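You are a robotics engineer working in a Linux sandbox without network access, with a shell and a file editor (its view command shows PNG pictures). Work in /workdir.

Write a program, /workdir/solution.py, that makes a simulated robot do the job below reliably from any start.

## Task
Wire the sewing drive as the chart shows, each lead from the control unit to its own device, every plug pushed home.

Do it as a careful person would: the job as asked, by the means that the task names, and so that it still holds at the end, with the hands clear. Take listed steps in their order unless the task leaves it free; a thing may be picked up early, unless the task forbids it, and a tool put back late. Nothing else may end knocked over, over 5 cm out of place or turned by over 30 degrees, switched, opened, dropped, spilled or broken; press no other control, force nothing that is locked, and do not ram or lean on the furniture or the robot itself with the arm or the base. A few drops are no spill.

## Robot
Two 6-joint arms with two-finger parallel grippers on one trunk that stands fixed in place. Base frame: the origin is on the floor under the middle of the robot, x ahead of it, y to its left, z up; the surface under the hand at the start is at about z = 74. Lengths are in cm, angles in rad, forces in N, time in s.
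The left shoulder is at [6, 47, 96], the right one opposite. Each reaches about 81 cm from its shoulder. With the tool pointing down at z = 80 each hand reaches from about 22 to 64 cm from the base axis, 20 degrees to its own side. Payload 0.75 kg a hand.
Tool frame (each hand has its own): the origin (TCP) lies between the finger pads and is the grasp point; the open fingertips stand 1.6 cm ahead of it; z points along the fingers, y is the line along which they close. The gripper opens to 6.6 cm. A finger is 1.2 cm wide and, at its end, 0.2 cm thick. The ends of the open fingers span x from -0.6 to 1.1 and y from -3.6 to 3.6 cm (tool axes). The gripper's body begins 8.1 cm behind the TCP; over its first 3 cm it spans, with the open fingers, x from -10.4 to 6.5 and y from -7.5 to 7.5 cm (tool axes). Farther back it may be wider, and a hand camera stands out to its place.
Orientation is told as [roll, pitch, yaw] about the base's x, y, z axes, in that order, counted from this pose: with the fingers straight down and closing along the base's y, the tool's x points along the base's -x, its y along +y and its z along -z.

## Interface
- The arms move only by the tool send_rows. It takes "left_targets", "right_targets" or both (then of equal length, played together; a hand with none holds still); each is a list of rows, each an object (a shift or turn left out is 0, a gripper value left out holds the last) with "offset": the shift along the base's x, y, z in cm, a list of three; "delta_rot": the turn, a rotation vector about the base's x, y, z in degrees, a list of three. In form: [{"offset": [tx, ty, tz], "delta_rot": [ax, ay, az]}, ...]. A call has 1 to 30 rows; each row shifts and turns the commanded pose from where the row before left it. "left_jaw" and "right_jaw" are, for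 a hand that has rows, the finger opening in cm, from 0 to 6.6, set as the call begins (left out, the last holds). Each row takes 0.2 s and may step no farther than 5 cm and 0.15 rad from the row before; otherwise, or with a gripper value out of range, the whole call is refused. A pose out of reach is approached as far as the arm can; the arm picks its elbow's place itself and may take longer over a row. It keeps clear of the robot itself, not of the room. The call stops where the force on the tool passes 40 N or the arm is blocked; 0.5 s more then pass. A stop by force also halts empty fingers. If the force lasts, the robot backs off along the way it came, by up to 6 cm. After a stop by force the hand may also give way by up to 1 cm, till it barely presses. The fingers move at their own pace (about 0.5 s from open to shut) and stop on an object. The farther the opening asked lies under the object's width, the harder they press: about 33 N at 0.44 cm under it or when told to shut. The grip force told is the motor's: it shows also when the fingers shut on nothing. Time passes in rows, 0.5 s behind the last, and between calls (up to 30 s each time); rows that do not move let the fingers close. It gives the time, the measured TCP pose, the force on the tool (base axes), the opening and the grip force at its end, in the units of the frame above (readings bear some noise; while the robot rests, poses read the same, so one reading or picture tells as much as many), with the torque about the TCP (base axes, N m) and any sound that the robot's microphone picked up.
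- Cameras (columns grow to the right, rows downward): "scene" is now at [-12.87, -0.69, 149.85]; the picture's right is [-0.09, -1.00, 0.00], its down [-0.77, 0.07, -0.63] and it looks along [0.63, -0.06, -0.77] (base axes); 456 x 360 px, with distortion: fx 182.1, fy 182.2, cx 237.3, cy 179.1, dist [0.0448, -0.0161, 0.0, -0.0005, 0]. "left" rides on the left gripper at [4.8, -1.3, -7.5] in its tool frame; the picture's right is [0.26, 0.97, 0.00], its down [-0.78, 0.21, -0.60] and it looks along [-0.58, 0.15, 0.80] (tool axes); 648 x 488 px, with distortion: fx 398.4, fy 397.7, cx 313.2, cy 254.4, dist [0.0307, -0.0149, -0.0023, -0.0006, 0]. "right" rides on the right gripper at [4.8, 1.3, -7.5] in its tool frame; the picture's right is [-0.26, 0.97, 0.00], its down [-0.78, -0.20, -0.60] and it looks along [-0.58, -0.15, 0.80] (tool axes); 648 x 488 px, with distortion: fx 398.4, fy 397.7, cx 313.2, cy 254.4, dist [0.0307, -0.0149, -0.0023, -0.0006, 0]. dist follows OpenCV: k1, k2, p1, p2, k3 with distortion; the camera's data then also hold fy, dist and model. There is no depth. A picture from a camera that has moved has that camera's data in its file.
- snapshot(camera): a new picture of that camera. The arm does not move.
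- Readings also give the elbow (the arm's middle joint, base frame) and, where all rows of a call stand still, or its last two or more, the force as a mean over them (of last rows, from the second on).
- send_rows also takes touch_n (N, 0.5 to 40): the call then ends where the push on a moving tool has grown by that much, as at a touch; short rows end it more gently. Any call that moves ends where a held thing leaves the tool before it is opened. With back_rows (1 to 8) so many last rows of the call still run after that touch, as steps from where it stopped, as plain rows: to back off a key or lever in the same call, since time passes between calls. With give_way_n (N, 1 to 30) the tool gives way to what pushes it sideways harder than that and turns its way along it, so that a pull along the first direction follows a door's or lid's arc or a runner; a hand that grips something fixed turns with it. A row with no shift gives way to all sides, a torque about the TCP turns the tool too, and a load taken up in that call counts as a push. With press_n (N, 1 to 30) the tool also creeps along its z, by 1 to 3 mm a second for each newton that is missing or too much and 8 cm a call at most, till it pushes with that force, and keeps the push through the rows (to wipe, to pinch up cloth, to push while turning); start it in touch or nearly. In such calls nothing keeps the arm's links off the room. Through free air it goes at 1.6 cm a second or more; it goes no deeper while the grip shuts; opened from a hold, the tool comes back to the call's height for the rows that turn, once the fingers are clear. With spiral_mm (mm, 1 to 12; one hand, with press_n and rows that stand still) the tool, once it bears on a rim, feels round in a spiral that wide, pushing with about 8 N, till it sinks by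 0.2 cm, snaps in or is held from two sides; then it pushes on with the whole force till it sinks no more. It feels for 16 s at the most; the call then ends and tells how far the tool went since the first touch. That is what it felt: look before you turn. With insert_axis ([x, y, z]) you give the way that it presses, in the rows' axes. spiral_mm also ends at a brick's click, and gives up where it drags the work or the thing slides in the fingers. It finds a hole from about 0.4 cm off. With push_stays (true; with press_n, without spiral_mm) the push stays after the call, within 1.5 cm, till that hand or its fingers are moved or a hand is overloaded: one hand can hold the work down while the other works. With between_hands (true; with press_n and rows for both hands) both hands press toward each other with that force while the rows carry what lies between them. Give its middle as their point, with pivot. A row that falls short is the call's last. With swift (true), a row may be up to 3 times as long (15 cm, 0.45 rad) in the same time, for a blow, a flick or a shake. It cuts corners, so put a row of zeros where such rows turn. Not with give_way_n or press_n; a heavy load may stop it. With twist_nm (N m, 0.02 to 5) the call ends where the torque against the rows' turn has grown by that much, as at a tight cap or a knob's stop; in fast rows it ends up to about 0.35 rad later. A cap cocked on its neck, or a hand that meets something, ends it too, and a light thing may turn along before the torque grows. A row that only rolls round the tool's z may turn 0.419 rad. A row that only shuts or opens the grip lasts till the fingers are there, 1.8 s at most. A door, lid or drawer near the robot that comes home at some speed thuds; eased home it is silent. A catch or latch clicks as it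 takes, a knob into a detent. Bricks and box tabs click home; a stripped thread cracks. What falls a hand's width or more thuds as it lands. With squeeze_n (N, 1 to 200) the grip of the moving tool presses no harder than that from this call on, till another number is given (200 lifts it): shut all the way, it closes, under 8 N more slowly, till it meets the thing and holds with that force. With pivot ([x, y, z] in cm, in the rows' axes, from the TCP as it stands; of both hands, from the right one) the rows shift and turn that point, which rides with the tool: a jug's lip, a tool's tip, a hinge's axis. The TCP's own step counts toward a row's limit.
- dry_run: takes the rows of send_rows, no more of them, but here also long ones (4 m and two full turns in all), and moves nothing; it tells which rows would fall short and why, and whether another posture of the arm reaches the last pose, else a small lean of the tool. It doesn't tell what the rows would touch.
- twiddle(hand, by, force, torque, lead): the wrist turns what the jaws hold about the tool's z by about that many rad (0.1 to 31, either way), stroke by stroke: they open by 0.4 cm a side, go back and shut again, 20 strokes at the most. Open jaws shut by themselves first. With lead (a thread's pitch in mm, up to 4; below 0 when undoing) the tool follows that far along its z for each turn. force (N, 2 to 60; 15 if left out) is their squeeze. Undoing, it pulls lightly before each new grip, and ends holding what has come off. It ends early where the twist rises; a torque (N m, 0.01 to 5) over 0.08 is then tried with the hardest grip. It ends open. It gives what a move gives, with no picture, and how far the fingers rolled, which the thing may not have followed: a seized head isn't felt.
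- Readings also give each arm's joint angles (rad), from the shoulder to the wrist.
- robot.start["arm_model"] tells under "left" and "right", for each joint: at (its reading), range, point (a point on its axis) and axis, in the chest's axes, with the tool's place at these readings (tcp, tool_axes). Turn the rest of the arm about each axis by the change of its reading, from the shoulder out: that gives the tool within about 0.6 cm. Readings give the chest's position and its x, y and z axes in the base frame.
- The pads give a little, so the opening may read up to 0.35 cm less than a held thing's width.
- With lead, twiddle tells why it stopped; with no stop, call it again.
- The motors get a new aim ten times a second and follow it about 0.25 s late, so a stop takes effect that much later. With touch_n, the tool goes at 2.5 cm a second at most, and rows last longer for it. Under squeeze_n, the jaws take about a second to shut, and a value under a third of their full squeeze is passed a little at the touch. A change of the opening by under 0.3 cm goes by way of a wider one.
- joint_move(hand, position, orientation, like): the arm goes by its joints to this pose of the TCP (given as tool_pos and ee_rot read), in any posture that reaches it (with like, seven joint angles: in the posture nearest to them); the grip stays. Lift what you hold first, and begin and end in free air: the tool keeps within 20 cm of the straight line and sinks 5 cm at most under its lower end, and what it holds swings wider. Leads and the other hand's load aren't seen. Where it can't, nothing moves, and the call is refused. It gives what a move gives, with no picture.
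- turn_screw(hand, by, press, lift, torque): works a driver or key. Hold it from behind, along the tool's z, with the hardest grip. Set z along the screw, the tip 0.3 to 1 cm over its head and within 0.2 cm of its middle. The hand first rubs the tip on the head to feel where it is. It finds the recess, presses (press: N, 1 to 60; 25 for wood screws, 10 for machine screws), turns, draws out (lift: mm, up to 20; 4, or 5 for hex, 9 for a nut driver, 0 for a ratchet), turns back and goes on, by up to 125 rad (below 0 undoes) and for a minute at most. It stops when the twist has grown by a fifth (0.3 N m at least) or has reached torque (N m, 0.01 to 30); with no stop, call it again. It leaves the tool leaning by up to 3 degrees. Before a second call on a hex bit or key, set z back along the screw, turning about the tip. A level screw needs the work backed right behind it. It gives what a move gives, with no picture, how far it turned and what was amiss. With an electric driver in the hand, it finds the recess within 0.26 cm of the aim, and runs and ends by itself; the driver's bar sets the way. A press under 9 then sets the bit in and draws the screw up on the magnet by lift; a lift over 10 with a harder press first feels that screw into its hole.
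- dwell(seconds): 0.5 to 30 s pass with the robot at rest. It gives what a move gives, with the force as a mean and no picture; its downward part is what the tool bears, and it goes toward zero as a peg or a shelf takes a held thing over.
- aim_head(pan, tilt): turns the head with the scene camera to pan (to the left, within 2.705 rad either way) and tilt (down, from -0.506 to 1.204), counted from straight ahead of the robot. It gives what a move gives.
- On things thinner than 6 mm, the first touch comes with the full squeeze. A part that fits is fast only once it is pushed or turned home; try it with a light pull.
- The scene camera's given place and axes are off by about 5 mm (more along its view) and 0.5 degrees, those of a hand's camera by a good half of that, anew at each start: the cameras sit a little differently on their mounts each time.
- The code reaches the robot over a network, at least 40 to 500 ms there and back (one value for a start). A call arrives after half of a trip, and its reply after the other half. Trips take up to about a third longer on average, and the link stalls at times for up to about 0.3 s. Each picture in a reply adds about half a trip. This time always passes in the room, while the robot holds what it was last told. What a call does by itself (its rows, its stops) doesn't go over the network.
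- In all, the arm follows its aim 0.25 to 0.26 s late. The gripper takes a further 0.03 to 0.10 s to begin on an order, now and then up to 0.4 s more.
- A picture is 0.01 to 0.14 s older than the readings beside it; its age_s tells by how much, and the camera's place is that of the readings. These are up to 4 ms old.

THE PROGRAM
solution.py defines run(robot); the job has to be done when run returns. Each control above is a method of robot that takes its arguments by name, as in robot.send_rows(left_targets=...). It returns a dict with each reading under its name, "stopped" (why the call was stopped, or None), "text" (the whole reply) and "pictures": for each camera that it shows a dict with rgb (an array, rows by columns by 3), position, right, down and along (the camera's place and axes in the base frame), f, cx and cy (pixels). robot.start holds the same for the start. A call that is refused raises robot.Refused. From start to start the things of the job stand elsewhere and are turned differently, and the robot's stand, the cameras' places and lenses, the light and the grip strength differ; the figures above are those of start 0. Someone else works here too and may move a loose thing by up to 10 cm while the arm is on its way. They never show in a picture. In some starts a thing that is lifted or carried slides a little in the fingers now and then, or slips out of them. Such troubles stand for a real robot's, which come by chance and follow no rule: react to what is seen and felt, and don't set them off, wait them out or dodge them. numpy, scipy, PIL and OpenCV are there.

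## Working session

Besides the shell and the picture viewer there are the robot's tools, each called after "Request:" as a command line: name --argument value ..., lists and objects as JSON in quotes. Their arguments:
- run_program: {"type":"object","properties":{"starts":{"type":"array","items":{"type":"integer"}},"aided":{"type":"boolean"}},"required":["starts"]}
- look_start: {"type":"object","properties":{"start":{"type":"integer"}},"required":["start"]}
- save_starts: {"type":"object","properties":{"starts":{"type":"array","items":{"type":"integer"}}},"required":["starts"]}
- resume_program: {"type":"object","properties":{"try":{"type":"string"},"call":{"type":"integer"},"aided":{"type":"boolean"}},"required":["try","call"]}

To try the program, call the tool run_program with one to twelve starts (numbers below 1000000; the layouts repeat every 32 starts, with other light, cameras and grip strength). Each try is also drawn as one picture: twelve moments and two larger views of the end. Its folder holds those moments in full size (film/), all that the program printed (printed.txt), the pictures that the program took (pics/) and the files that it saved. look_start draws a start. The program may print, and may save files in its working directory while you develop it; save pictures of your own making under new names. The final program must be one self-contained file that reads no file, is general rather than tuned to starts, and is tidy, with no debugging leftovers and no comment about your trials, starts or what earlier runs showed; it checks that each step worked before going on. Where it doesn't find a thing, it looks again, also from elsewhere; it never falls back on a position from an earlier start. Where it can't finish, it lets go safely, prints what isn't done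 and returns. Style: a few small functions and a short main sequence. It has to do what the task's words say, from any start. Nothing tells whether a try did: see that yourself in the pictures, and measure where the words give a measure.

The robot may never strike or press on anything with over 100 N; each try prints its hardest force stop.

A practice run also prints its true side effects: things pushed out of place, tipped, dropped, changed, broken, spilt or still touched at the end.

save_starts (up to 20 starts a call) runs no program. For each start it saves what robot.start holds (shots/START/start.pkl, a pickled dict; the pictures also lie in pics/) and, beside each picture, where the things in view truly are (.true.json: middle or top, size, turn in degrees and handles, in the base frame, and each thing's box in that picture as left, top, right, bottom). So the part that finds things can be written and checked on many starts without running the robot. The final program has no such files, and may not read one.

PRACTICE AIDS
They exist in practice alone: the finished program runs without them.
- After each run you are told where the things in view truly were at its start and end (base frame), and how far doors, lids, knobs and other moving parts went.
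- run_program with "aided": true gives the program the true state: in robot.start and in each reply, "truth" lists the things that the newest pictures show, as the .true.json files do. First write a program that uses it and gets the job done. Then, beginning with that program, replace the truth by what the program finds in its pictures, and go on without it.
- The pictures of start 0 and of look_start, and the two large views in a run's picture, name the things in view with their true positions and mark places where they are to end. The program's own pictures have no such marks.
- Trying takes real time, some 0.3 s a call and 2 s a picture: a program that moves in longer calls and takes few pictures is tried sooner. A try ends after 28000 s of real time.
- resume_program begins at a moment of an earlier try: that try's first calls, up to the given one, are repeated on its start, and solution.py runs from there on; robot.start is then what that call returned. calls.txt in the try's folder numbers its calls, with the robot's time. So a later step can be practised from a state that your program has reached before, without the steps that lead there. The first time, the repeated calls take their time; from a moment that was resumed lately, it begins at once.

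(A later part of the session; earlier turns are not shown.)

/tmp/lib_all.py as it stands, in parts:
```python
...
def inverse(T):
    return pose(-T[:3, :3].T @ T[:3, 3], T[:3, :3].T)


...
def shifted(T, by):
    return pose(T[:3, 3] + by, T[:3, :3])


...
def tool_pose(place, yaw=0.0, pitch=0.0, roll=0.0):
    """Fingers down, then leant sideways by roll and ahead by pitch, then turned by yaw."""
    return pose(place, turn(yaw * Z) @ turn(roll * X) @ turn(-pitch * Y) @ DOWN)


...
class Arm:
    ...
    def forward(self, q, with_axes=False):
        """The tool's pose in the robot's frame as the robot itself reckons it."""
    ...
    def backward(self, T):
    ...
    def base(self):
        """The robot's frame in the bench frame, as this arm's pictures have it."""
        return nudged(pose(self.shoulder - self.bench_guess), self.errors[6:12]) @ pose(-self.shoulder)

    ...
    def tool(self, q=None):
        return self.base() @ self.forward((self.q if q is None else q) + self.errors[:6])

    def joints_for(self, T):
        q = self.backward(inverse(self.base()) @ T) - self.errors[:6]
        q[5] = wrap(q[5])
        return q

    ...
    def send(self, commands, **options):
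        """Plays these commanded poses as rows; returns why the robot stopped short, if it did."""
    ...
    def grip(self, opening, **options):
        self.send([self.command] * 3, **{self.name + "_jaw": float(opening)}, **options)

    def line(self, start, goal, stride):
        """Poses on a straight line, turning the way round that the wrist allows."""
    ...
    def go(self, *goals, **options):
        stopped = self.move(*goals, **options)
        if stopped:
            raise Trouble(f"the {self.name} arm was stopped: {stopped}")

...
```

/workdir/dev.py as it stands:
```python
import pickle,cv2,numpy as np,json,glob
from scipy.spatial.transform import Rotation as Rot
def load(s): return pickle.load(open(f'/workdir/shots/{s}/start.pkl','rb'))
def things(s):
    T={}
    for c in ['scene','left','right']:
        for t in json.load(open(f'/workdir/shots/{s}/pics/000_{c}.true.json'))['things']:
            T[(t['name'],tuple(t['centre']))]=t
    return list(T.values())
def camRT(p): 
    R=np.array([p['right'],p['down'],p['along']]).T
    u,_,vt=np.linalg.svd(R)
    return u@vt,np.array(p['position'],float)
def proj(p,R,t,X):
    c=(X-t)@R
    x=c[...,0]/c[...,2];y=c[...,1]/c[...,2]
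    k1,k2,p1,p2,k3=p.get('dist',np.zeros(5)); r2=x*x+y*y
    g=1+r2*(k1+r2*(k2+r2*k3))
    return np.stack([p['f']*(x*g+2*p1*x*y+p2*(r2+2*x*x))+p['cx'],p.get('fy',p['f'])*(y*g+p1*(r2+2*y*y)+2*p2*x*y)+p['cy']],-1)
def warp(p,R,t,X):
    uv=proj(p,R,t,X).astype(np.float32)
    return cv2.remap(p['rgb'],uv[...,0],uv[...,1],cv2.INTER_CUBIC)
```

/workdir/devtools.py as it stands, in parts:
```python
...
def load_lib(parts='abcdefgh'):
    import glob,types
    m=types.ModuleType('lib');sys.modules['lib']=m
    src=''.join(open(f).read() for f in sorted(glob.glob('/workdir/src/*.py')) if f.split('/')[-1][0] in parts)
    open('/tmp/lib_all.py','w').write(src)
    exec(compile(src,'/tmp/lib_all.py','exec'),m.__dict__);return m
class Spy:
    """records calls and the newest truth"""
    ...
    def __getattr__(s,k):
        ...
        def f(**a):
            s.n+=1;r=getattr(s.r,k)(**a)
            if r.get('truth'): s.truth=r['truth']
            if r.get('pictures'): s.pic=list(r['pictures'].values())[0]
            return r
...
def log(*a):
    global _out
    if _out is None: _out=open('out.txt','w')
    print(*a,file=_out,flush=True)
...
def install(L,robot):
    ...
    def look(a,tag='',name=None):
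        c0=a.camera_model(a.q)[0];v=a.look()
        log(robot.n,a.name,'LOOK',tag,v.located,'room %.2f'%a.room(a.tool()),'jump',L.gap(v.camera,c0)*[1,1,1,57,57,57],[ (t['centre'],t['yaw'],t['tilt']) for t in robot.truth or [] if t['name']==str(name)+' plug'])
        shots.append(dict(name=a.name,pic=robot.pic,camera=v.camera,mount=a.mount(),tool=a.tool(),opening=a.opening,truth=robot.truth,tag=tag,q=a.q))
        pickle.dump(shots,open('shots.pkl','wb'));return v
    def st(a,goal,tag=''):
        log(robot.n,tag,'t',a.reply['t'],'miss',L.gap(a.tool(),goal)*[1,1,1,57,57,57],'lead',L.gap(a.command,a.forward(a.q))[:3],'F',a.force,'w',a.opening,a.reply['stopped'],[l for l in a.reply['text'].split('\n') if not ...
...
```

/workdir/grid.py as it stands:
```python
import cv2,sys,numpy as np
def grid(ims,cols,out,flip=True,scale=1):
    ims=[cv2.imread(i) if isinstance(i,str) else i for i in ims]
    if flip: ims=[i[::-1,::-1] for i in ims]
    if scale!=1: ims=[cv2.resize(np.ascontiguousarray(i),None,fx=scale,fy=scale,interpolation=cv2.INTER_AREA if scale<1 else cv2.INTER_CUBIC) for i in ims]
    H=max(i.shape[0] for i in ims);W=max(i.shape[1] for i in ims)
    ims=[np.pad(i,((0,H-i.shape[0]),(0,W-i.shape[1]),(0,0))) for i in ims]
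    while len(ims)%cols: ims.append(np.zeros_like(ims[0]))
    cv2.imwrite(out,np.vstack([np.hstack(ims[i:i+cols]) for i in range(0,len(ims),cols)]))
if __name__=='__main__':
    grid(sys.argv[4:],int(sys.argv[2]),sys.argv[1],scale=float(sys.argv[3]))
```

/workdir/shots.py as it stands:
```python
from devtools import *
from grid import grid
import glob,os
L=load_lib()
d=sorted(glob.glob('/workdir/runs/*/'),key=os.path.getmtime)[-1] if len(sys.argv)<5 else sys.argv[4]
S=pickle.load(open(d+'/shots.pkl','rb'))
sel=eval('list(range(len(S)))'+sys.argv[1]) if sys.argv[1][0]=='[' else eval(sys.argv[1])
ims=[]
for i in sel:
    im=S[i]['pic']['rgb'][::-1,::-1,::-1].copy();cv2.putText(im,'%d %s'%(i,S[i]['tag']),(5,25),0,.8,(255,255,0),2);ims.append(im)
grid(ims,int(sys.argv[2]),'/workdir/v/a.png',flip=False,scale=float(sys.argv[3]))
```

View /workdir/v/a.png

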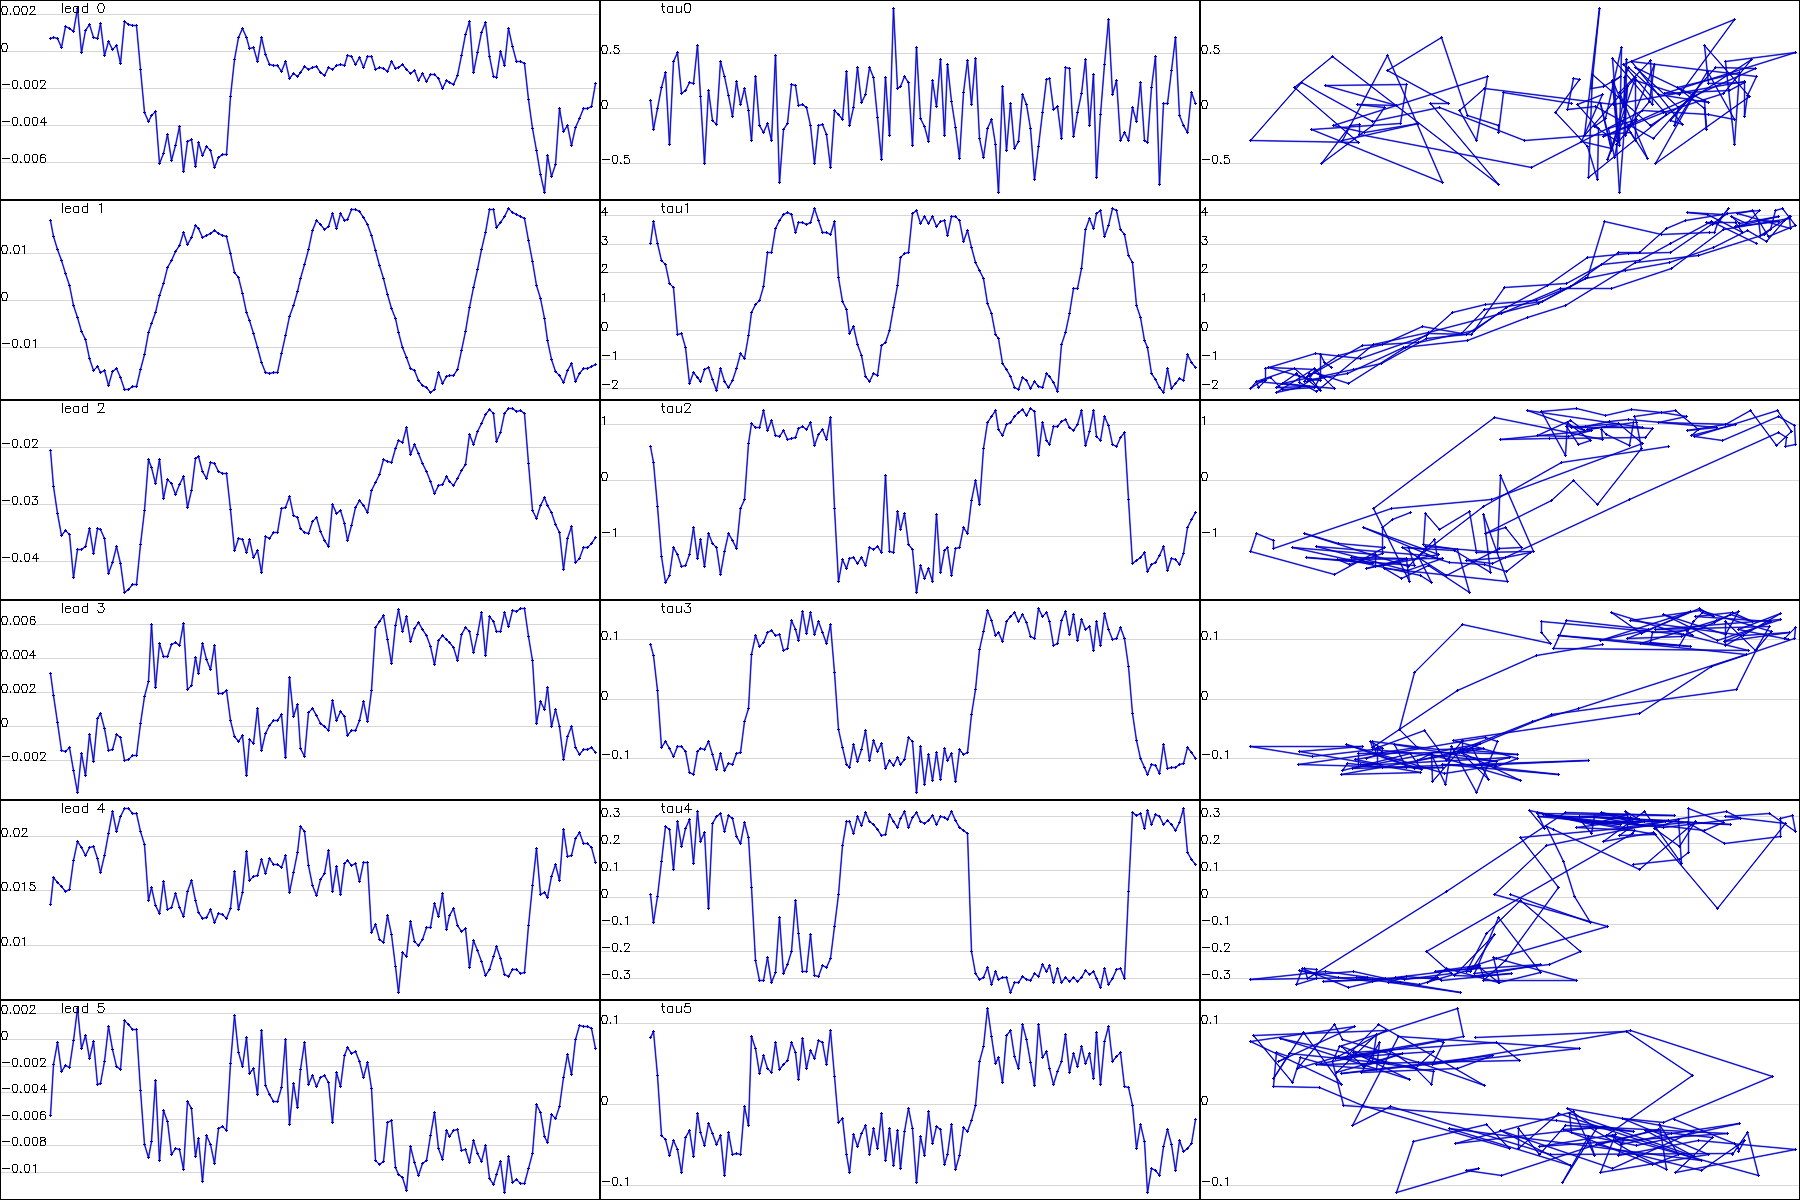

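```bash
cd /workdir; cat > solution.py <<'E'
import sys; sys.path.insert(0,'/workdir')
from devtools import *
L=load_lib(); globals().update({k:v for k,v in L.__dict__.items() if not k.startswith('__')})
rad=np.radians
K=np.array([100,175,175,35,55,20.])*100
def run(robot):
    arms,n,H=pickle.load(open('/workdir/runs/008_start2/state.pkl','rb'))
    robot=Spy(robot,n);look,st=install(L,robot)
    for a in arms: a.robot=robot
    a,b=arms
    D=[]
    def rec(tag): D.append((tag,a.reply['t'],a.backward(a.command),a.q.copy(),np.array(a.reply['left_joint angles']),a.force,a.reply['left_moment']));pickle.dump(D,open('D.pkl','wb'))
    a.go(shifted(H,(-6,0,0)));a.go(shifted(H,(-4,0,0)),stride=.5)
    lead=a.backward(a.command)-a.q
    for x in np.arange(-3.7,-1.2,.3):
        g=shifted(H,(x,0,0));a.send([a.forward(a.joints_for(g)+lead)]);st(a,g,'x %.2f'%x);rec('x')
        lead+=0.4*(a.joints_for(g)-a.q)
    look(b,'side','blue')
    for x,f in [(-1,0),(-.7,0),(-.4,0),(-.2,2),(0,2),(0,4),(0,6),(0,8),(0,10),(0,12),(0,14),(0,16),(0,18),(0,20),(0,15),(0,10),(0,5),(0,0)]:
        g=shifted(H,(x,0,0));q=a.joints_for(g)
        T,p,ax=a.forward(q,True);tip=T[:3,3]+np.array([3,0,-1.2]);J=np.cross(ax,tip-p)
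        s=a.send([a.forward(q+lead+J@(inverse(a.base())[:3,:3]@X*f)/K)]);st(a,g,'x %.2f f %d'%(x,f));rec('f');log('      M',a.reply['left_moment'])
        if f in(6,12,20) : look(b,'side','blue');look(a,'own')
        if s: break
    look(b,'side','blue');look(a,'own')
    a.grip(3.0);st(a,H);look(b,'side','blue')
    a.go(shifted(a.tool(),(-2,0,5)));look(b,'side','blue');look(a,'own')
    a.go(tool_pose((-22,44,24)),stride=4)
    b.go(tool_pose((-9,-7,5),rad(88),rad(30)));look(b,'side','blue')
E
```

```text
(no output)
```

Request:
resume_program --try "008_start2" --call 63 --aided true

```text
start 2: the program ran to its end; ended at 115 s after 42 calls; force stops 1, the hardest at 40 N; side effects: none; picture: runs/012_start2/film.png
truly, at the start (base frame, cm): yellow lead middle [45.7, -22.1, 74.3]; yellow plug middle [42.6, -35.7, 74.7], turned 175.0 degrees; yellow plug middle [46.4, -36.0, 74.7], turned 175.0 degrees; red lead middle [45.3, -17.8, 74.5]; red plug middle [41.8, -6.1, 74.7], turned 23.0 degrees; red plug middle [45.3, -4.6, 74.7], turned 23.0 degrees; blue lead middle [40.3, 29.5, 74.3]; blue plug middle [43.5, 16.7, 74.7], turned -158.0 degrees; blue plug middle [47.0, 18.2, 74.7], turned -158.0 degrees; green lead middle [27.8, 29.7, 74.3]; green plug middle [30.4, 43.4, 74.7], turned -18.0 degrees; green plug middle [34.0, 42.2, 74.7], turned -18.0 degrees; white lead middle [35.7, -2.1, 74.3]; white plug middle [31.1, 10.0, 74.7], turned 13.0 degrees; white plug middle [34.8, 10.8, 74.7], turned 13.0 degrees; wiring chart middle [69.9, -1.5, 87.3], turned -90.0 degrees
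truly, at the end (base frame, cm): yellow lead middle [45.7, -22.1, 74.3]; yellow plug middle [42.6, -35.7, 74.7], turned 175.0 degrees; yellow plug middle [46.4, -36.0, 74.7], turned 175.0 degrees; red lead middle [45.3, -17.8, 74.5]; red plug middle [41.8, -6.1, 74.7], turned 23.0 degrees; red plug middle [45.3, -4.6, 74.7], turned 23.0 degrees; blue lead middle [37.2, 9.1, 74.9]; blue plug middle [51.1, 3.0, 77.1], turned -90.0 degrees; blue plug middle [48.5, 17.6, 74.7], turned -72.0 degrees; green lead middle [27.8, 29.7, 74.3]; green plug middle [30.4, 43.4, 74.7], turned -18.0 degrees; green plug middle [34.0, 42.2, 74.7], turned -18.0 degrees; white lead middle [35.7, -2.1, 74.3]; wiring chart middle [69.9, -1.5, 87.3], turned -90.0 degrees
```

```bash
cd /workdir; cat $(ls -dt runs/*/|head -1)out.txt | cut -c1-230; python3 shots.py [:] 4 0.7
```

```text
66 x -3.70 t 85.4 miss [-0.02  0.06 -0.06 -0.03 -0.27  0.04] lead [ 0.47 -0.45  0.31] F [-9.8 14.5  3.6] w 1.88 None []
67 x -3.40 t 86.2 miss [ 0.01  0.05 -0.03 -0.04 -0.11  0.3 ] lead [ 0.44 -0.46  0.3 ] F [-9.7 15.4  2.3] w 1.88 None []
68 x -3.10 t 87.0 miss [-0.01 -0.06  0.02  0.01 -0.11  0.06] lead [ 0.45 -0.36  0.27] F [-9.6 14.2  2.3] w 1.88 None []
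69 x -2.80 t 87.8 miss [-0.06  0.09 -0.08  0.03 -0.01  0.02] lead [ 0.5  -0.48  0.36] F [-10.4  14.8   4.5] w 1.88 None []
70 x -2.50 t 88.6 miss [-0.09 -0.04 -0.   -0.06  0.01 -0.07] lead [ 0.55 -0.37  0.31] F [-10.   16.4   3.4] w 1.88 None []
71 x -2.20 t 89.5 miss [-0.07  0.04 -0.02 -0.1   0.   -0.1 ] lead [ 0.56 -0.42  0.33] F [-9.5 14.6  2.7] w 1.88 None []
72 x -1.90 t 90.3 miss [-0.02  0.05  0.02 -0.14  0.01 -0.09] lead [ 0.53 -0.43  0.3 ] F [-11.4  15.1   2.8] w 1.88 None []
73 x -1.60 t 91.1 miss [ 0.03  0.06 -0.11 -0.21  0.09  0.06] lead [ 0.48 -0.45  0.43] F [-11.7  15.5   3.5] w 1.88 None []
74 x -1.30 t 91.9 miss [-0.03 -0.06 -0.11 -0.13  0.23  0.13] lead [ 0.51 -0.35  0.48] F [-11.3  17.2   2.1] w 1.88 None []
75 right LOOK side True room 0.59 jump [-0.16 -0.06 -0.25 -0.05  0.33 -0.08] [([50.0, 3.0, 77.1], -90.0, 90), ([48.5, 17.6, 74.7], -72.0, 90)]
76 x -1.00 f 0 t 93.1 miss [-0.21 -0.11  0.02  0.13  0.28 -0.18] lead [ 0.69 -0.27  0.39] F [-13.1  16.8   2.9] w 1.88 None []
      M [-0.23, -0.12, -0.1]
77 x -0.70 f 0 t 93.9 miss [-0.36 -0.12 -0.01  0.28  0.37  0.07] lead [ 0.82 -0.25  0.41] F [-16.4  19.6   5.5] w 1.88 None []
      M [-0.07, -0.21, -0.02]
78 x -0.40 f 0 t 94.7 miss [-0.42 -0.11  0.    0.34  0.36 -0.1 ] lead [ 0.87 -0.24  0.41] F [-15.6  18.4   5.4] w 1.88 None []
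      M [0.02, -0.17, 0.02]
79 x -0.20 f 2 t 95.6 miss [-0.44 -0.16  0.02  0.56  0.72  0.49] lead [1.44 0.14 0.61] F [-22.2  24.2   7.9] w 1.88 None []
      M [-0.01, -0.2, 0.09]
80 x 0.00 f 2 t 96.4 miss [-0.6  -0.18  0.02  0.52  0.85  0.6 ] lead [1.59 0.16 0.61] F [-23.7  24.3   8.9] w 1.88 None []
      M [0.01, -0.25, 0.1]
81 x 0.00 f 4 t 97.2 miss [-0.53 -0.18  0.01  0.36  0.73  0.55] lead [2.1  0.53 0.85] F [-8.6 -0.3  6.3] w 1.88 None []
      M [0.45, 0.15, 0.49]
82 x 0.00 f 6 t 98.0 miss [-0.23 -0.15  0.01  0.29  0.1   0.11] lead [2.38 0.88 1.07] F [-5.6 -2.3  3.4] w 1.88 None ['heard: snap']
      M [0.3, 0.35, 0.35]
83 right LOOK side True room 0.59 jump [-0.03  0.02 -0.06 -0.08  0.06  0.03] [([51.1, 3.0, 77.1], -90.0, 92), ([48.5, 17.6, 74.7], -72.0, 90)]
84 left LOOK own True room 0.18 jump [ 0.03  0.   -0.02 -0.04 -0.04  0.03] []
85 x 0.00 f 8 t 99.5 miss [-0.2  -0.13  0.01  0.37 -0.01  0.01] lead [2.91 1.23 1.3 ] F [-15.9   9.2   3.6] w 1.88 None []
      M [0.25, 0.38, 0.39]
86 x 0.00 f 10 t 100.3 miss [-0.2  -0.14 -0.    0.51 -0.14 -0.02] lead [3.47 1.61 1.53] F [-26.1  23.2   5.5] w 1.88 None []
      M [-0.25, 0.32, 0.14]
87 x 0.00 f 12 t 101.1 miss [-0.2  -0.14 -0.    0.51 -0.14 -0.02] lead [4.02 1.99 1.76] F [-17.3   7.2   3.7] w 1.88 None []
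      M [0.38, 0.52, 0.51]
88 right LOOK side False room 0.59 jump [-0.01 -0.   -0.02 -0.03  0.03  0.01] [([51.1, 3.0, 77.1], -90.0, 92), ([48.5, 17.6, 74.7], -72.0, 90)]
89 left LOOK own True room 0.18 jump [ 0.03  0.01 -0.01 -0.09  0.02  0.03] []
90 x 0.00 f 14 t 102.5 miss [-0.19 -0.15  0.    0.49 -0.2  -0.12] lead [4.57 2.39 2.  ] F [-14.3  -1.    3.8] w 1.88 None []
      M [0.4, 0.71, 0.51]
91 x 0.00 f 16 t 103.3 miss [-0.21 -0.15  0.    0.7  -0.31 -0.08] lead [5.13 2.78 2.22] F [-28.7  18.3   2.7] w 1.88 None []
      M [-0.15, 0.64, 0.25]
92 x 0.00 f 18 t 104.1 miss [-0.21 -0.16  0.    0.69 -0.31 -0.08] lead [5.67 3.19 2.46] F [-20.    3.6   3. ] w 1.88 None []
      M [0.42, 0.82, 0.64]
93 x 0.00 f 20 t 105.2 miss [-0.17 -0.2  -0.03  0.89 -0.3  -0.01] lead [0. 0. 0.] F [ 3.3 -6.4  0.4] w 1.88 stopped in row 1 (left hand): the force on the tool passed its limit at 40 N (the readings are from after the stop); the c
      M [-0.06, -0.11, -0.07]
94 right LOOK side False room 0.59 jump [-0.07 -0.04 -0.01 -0.23  0.26  0.07] [([51.1, 3.0, 77.1], -90.0, 92), ([48.5, 17.6, 74.7], -72.0, 90)]
95 left LOOK own True room 0.17 jump [ 0.01  0.03 -0.01 -0.04 -0.04  0.  ] []
96 right LOOK side False room 0.59 jump [ 0.01  0.01  0.    0.02 -0.03  0.  ] [([51.1, 3.0, 77.1], -90.0, 92), ([48.5, 17.6, 74.7], -72.0, 90)]
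97 left LOOK own True room 0.17 jump [-0.01 -0.    0.01 -0.    0.01  0.  ] []
98  t 107.7 miss [-0.2  -0.24 -0.04  0.91 -0.22 -0.39] lead [0.03 0.03 0.01] F [ 2.  -3.  -0.4] w 3.0 None ['stops so far: 1, the hardest at 40 N']
99 right LOOK side True room 0.59 jump [ 0.02 -0.01  0.01  0.01 -0.02  0.01] [([51.1, 3.0, 77.1], -90.0, 92), ([48.5, 17.6, 74.7], -72.0, 90)]
101 right LOOK side True room 0.59 jump [ 0.01 -0.02  0.    0.02 -0.04  0.16] [([51.1, 3.0, 77.1], -90.0, 92), ([48.5, 17.6, 74.7], -72.0, 90)]
102 left LOOK own True room 0.30 jump [ 0.03  0.01  0.06 -0.02  0.03  0.07] []
105 right LOOK side True room 0.45 jump [ 0.03 -0.   -0.03  0.08 -0.   -0.04] [([51.1, 3.0, 77.1], -90.0, 92), ([48.5, 17.6, 74.7], -72.0, 90)]
```

View /workdir/v/a.png

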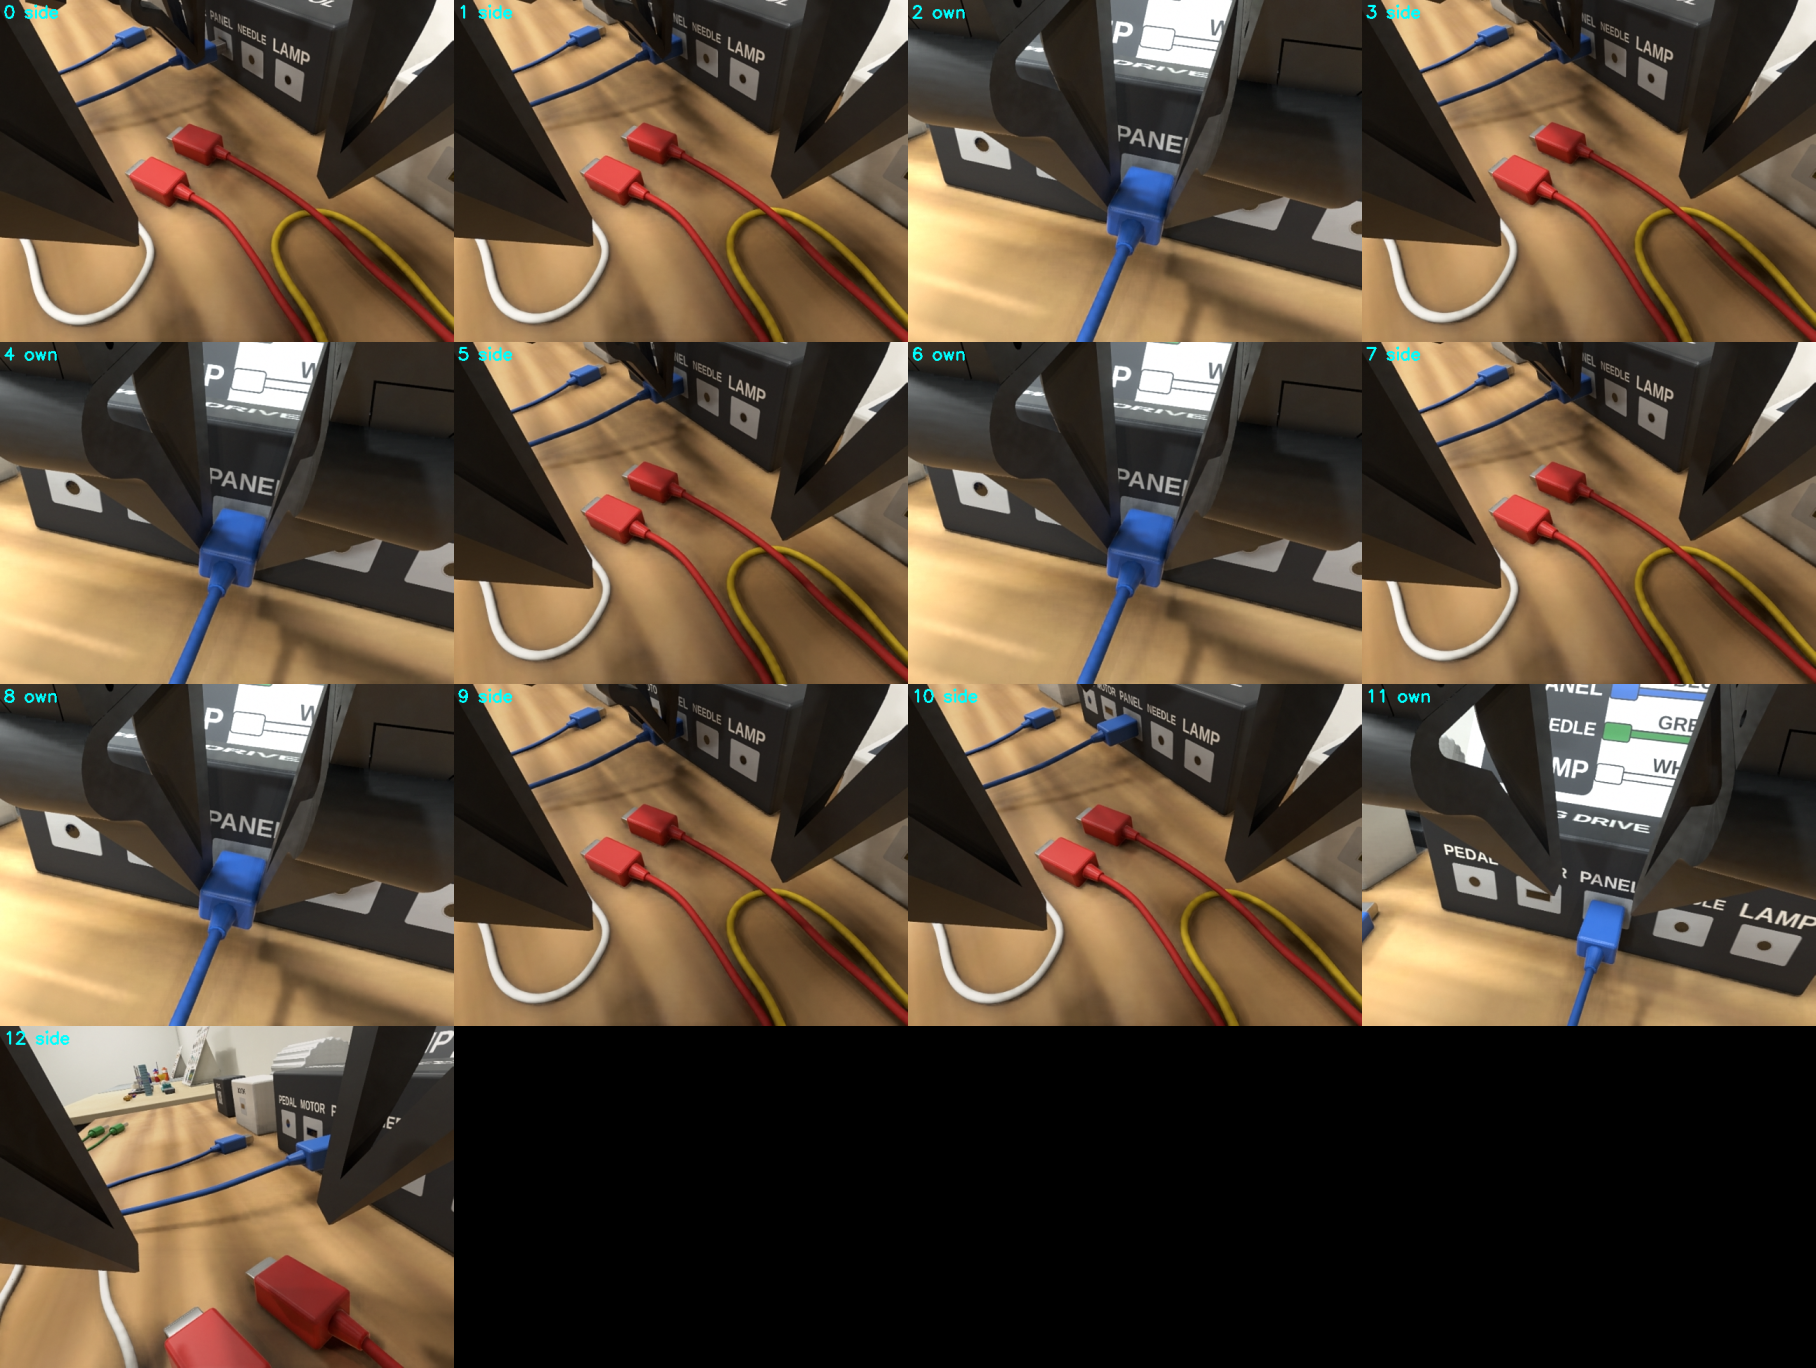

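```bash
cd /workdir; python3 grid.py v/a.png 8 0.36 $(for s in $(seq 0 15); do echo shots/$s/pics/000_left.png shots/$s/pics/000_right.png; done)
```

```text
(no output)
```

View /workdir/v/a.png

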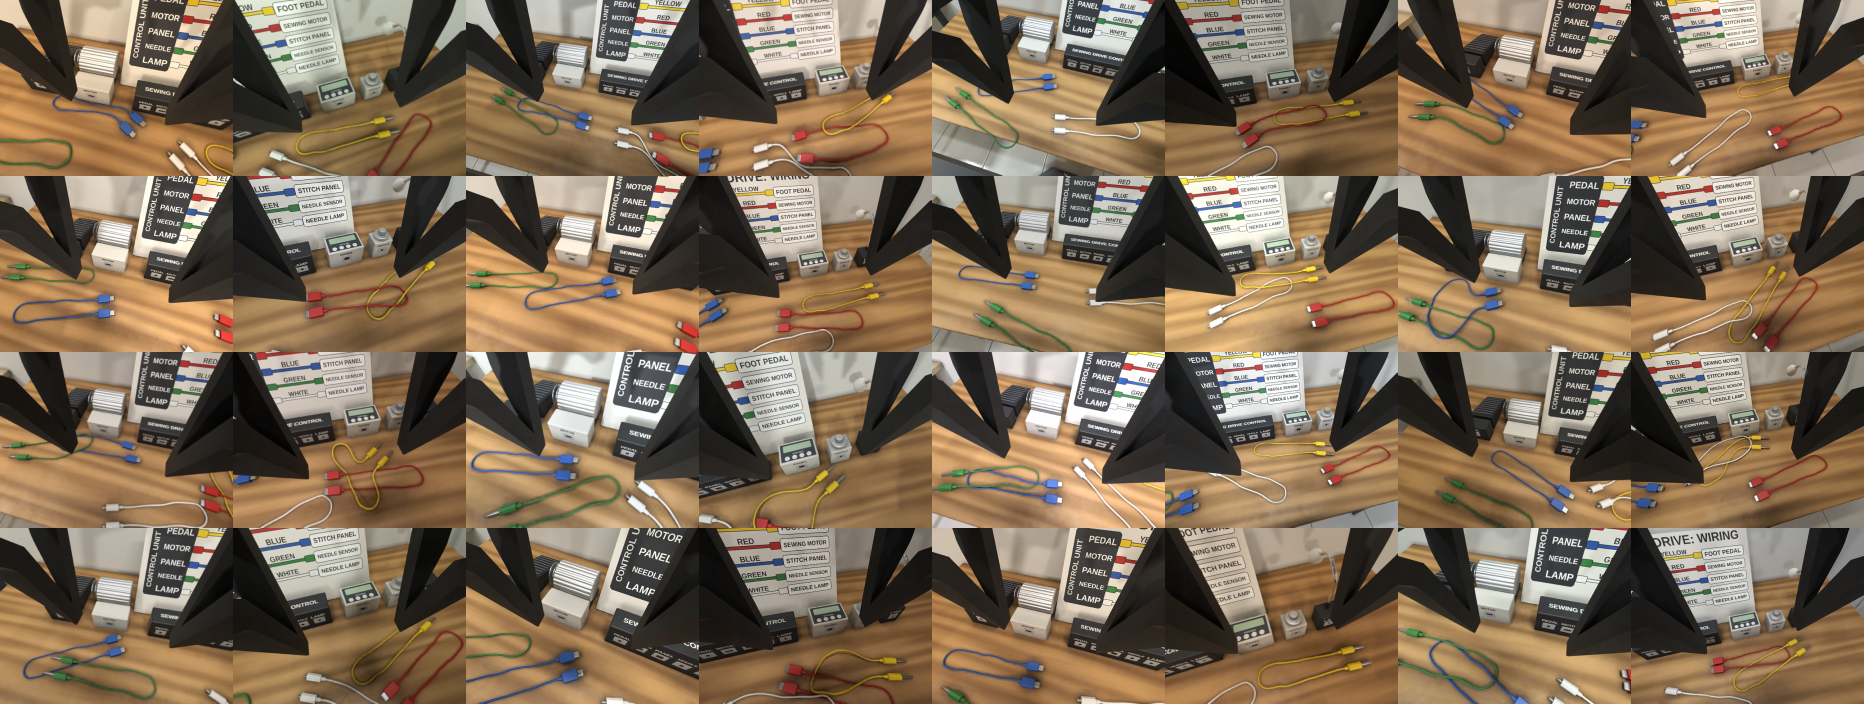

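```bash
cd /workdir; cat > t10.py <<'E'
from dev import *
np.set_printoptions(precision=2,suppress=True,linewidth=200)
N=900
H=np.zeros((N,N));C=np.zeros((N,N,3));W=[]
for s in range(16):
    S=load(s)
    for c in('left','right'):
        im=S['pictures'][c]['rgb'][::-1,::-1];im=cv2.GaussianBlur(im,(0,0),.7).astype(np.float32)
        low=im[330:].reshape(-1,3);low=low[(low[:,0]>1.3*low[:,2])&(low[:,0]>70)]
        w=np.median(low/low[:,1:2],0);W.append(w)
        if s<4:print(s,c,w,np.median(low,0))
        p=im[200:].reshape(-1,3);p=p[p.max(1)>50]+2
        u=np.log(p[:,0]/p[:,1]/w[0]);v=np.log(p[:,2]/p[:,1]/w[2])
        i=np.clip(((v+2)*200),0,N-1).astype(int);j=np.clip((u+2)*200,0,N-1).astype(int)
        np.add.at(H,(i,j),1);np.add.at(C,(i,j),p)
print(np.min(W,0),np.max(W,0),np.mean(W,0))
C=C/np.maximum(H,1)[...,None];C=C/np.maximum(C.max(-1,keepdims=True),1)
a=np.clip(np.log1p(H)/5,0,1)[...,None]
im=(C*a*255)[...,::-1].astype(np.uint8).copy()
for t in np.arange(-2,2.5,.5):
    k=int((t+2)*200);cv2.line(im,(k,0),(k,N),(60,60,60));cv2.line(im,(0,k),(N,k),(60,60,60));cv2.putText(im,'%.1f'%t,(k,12),0,.4,(255,255,255));cv2.putText(im,'%.1f'%t,(0,k),0,.4,(255,255,255))
cv2.imwrite('v/a.png',im)
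E
python3 t10.py
```

```text
0 left [1.42 1.   0.58] [170. 120.  70.]
0 right [1.26 1.   0.63] [125.  98.  61.]
1 left [1.27 1.   0.67] [133. 103.  70.]
1 right [1.36 1.   0.64] [162. 118.  75.]
2 left [1.23 1.   0.7 ] [163. 133.  94.]
2 right [1.32 1.   0.64] [129.  97.  63.]
3 left [1.38 1.   0.63] [163. 118.  75.]
3 right [1.36 1.   0.65] [156. 114.  74.]
[1.23 1.   0.58] [1.42 1.   0.72] [1.31 1.   0.66]
```

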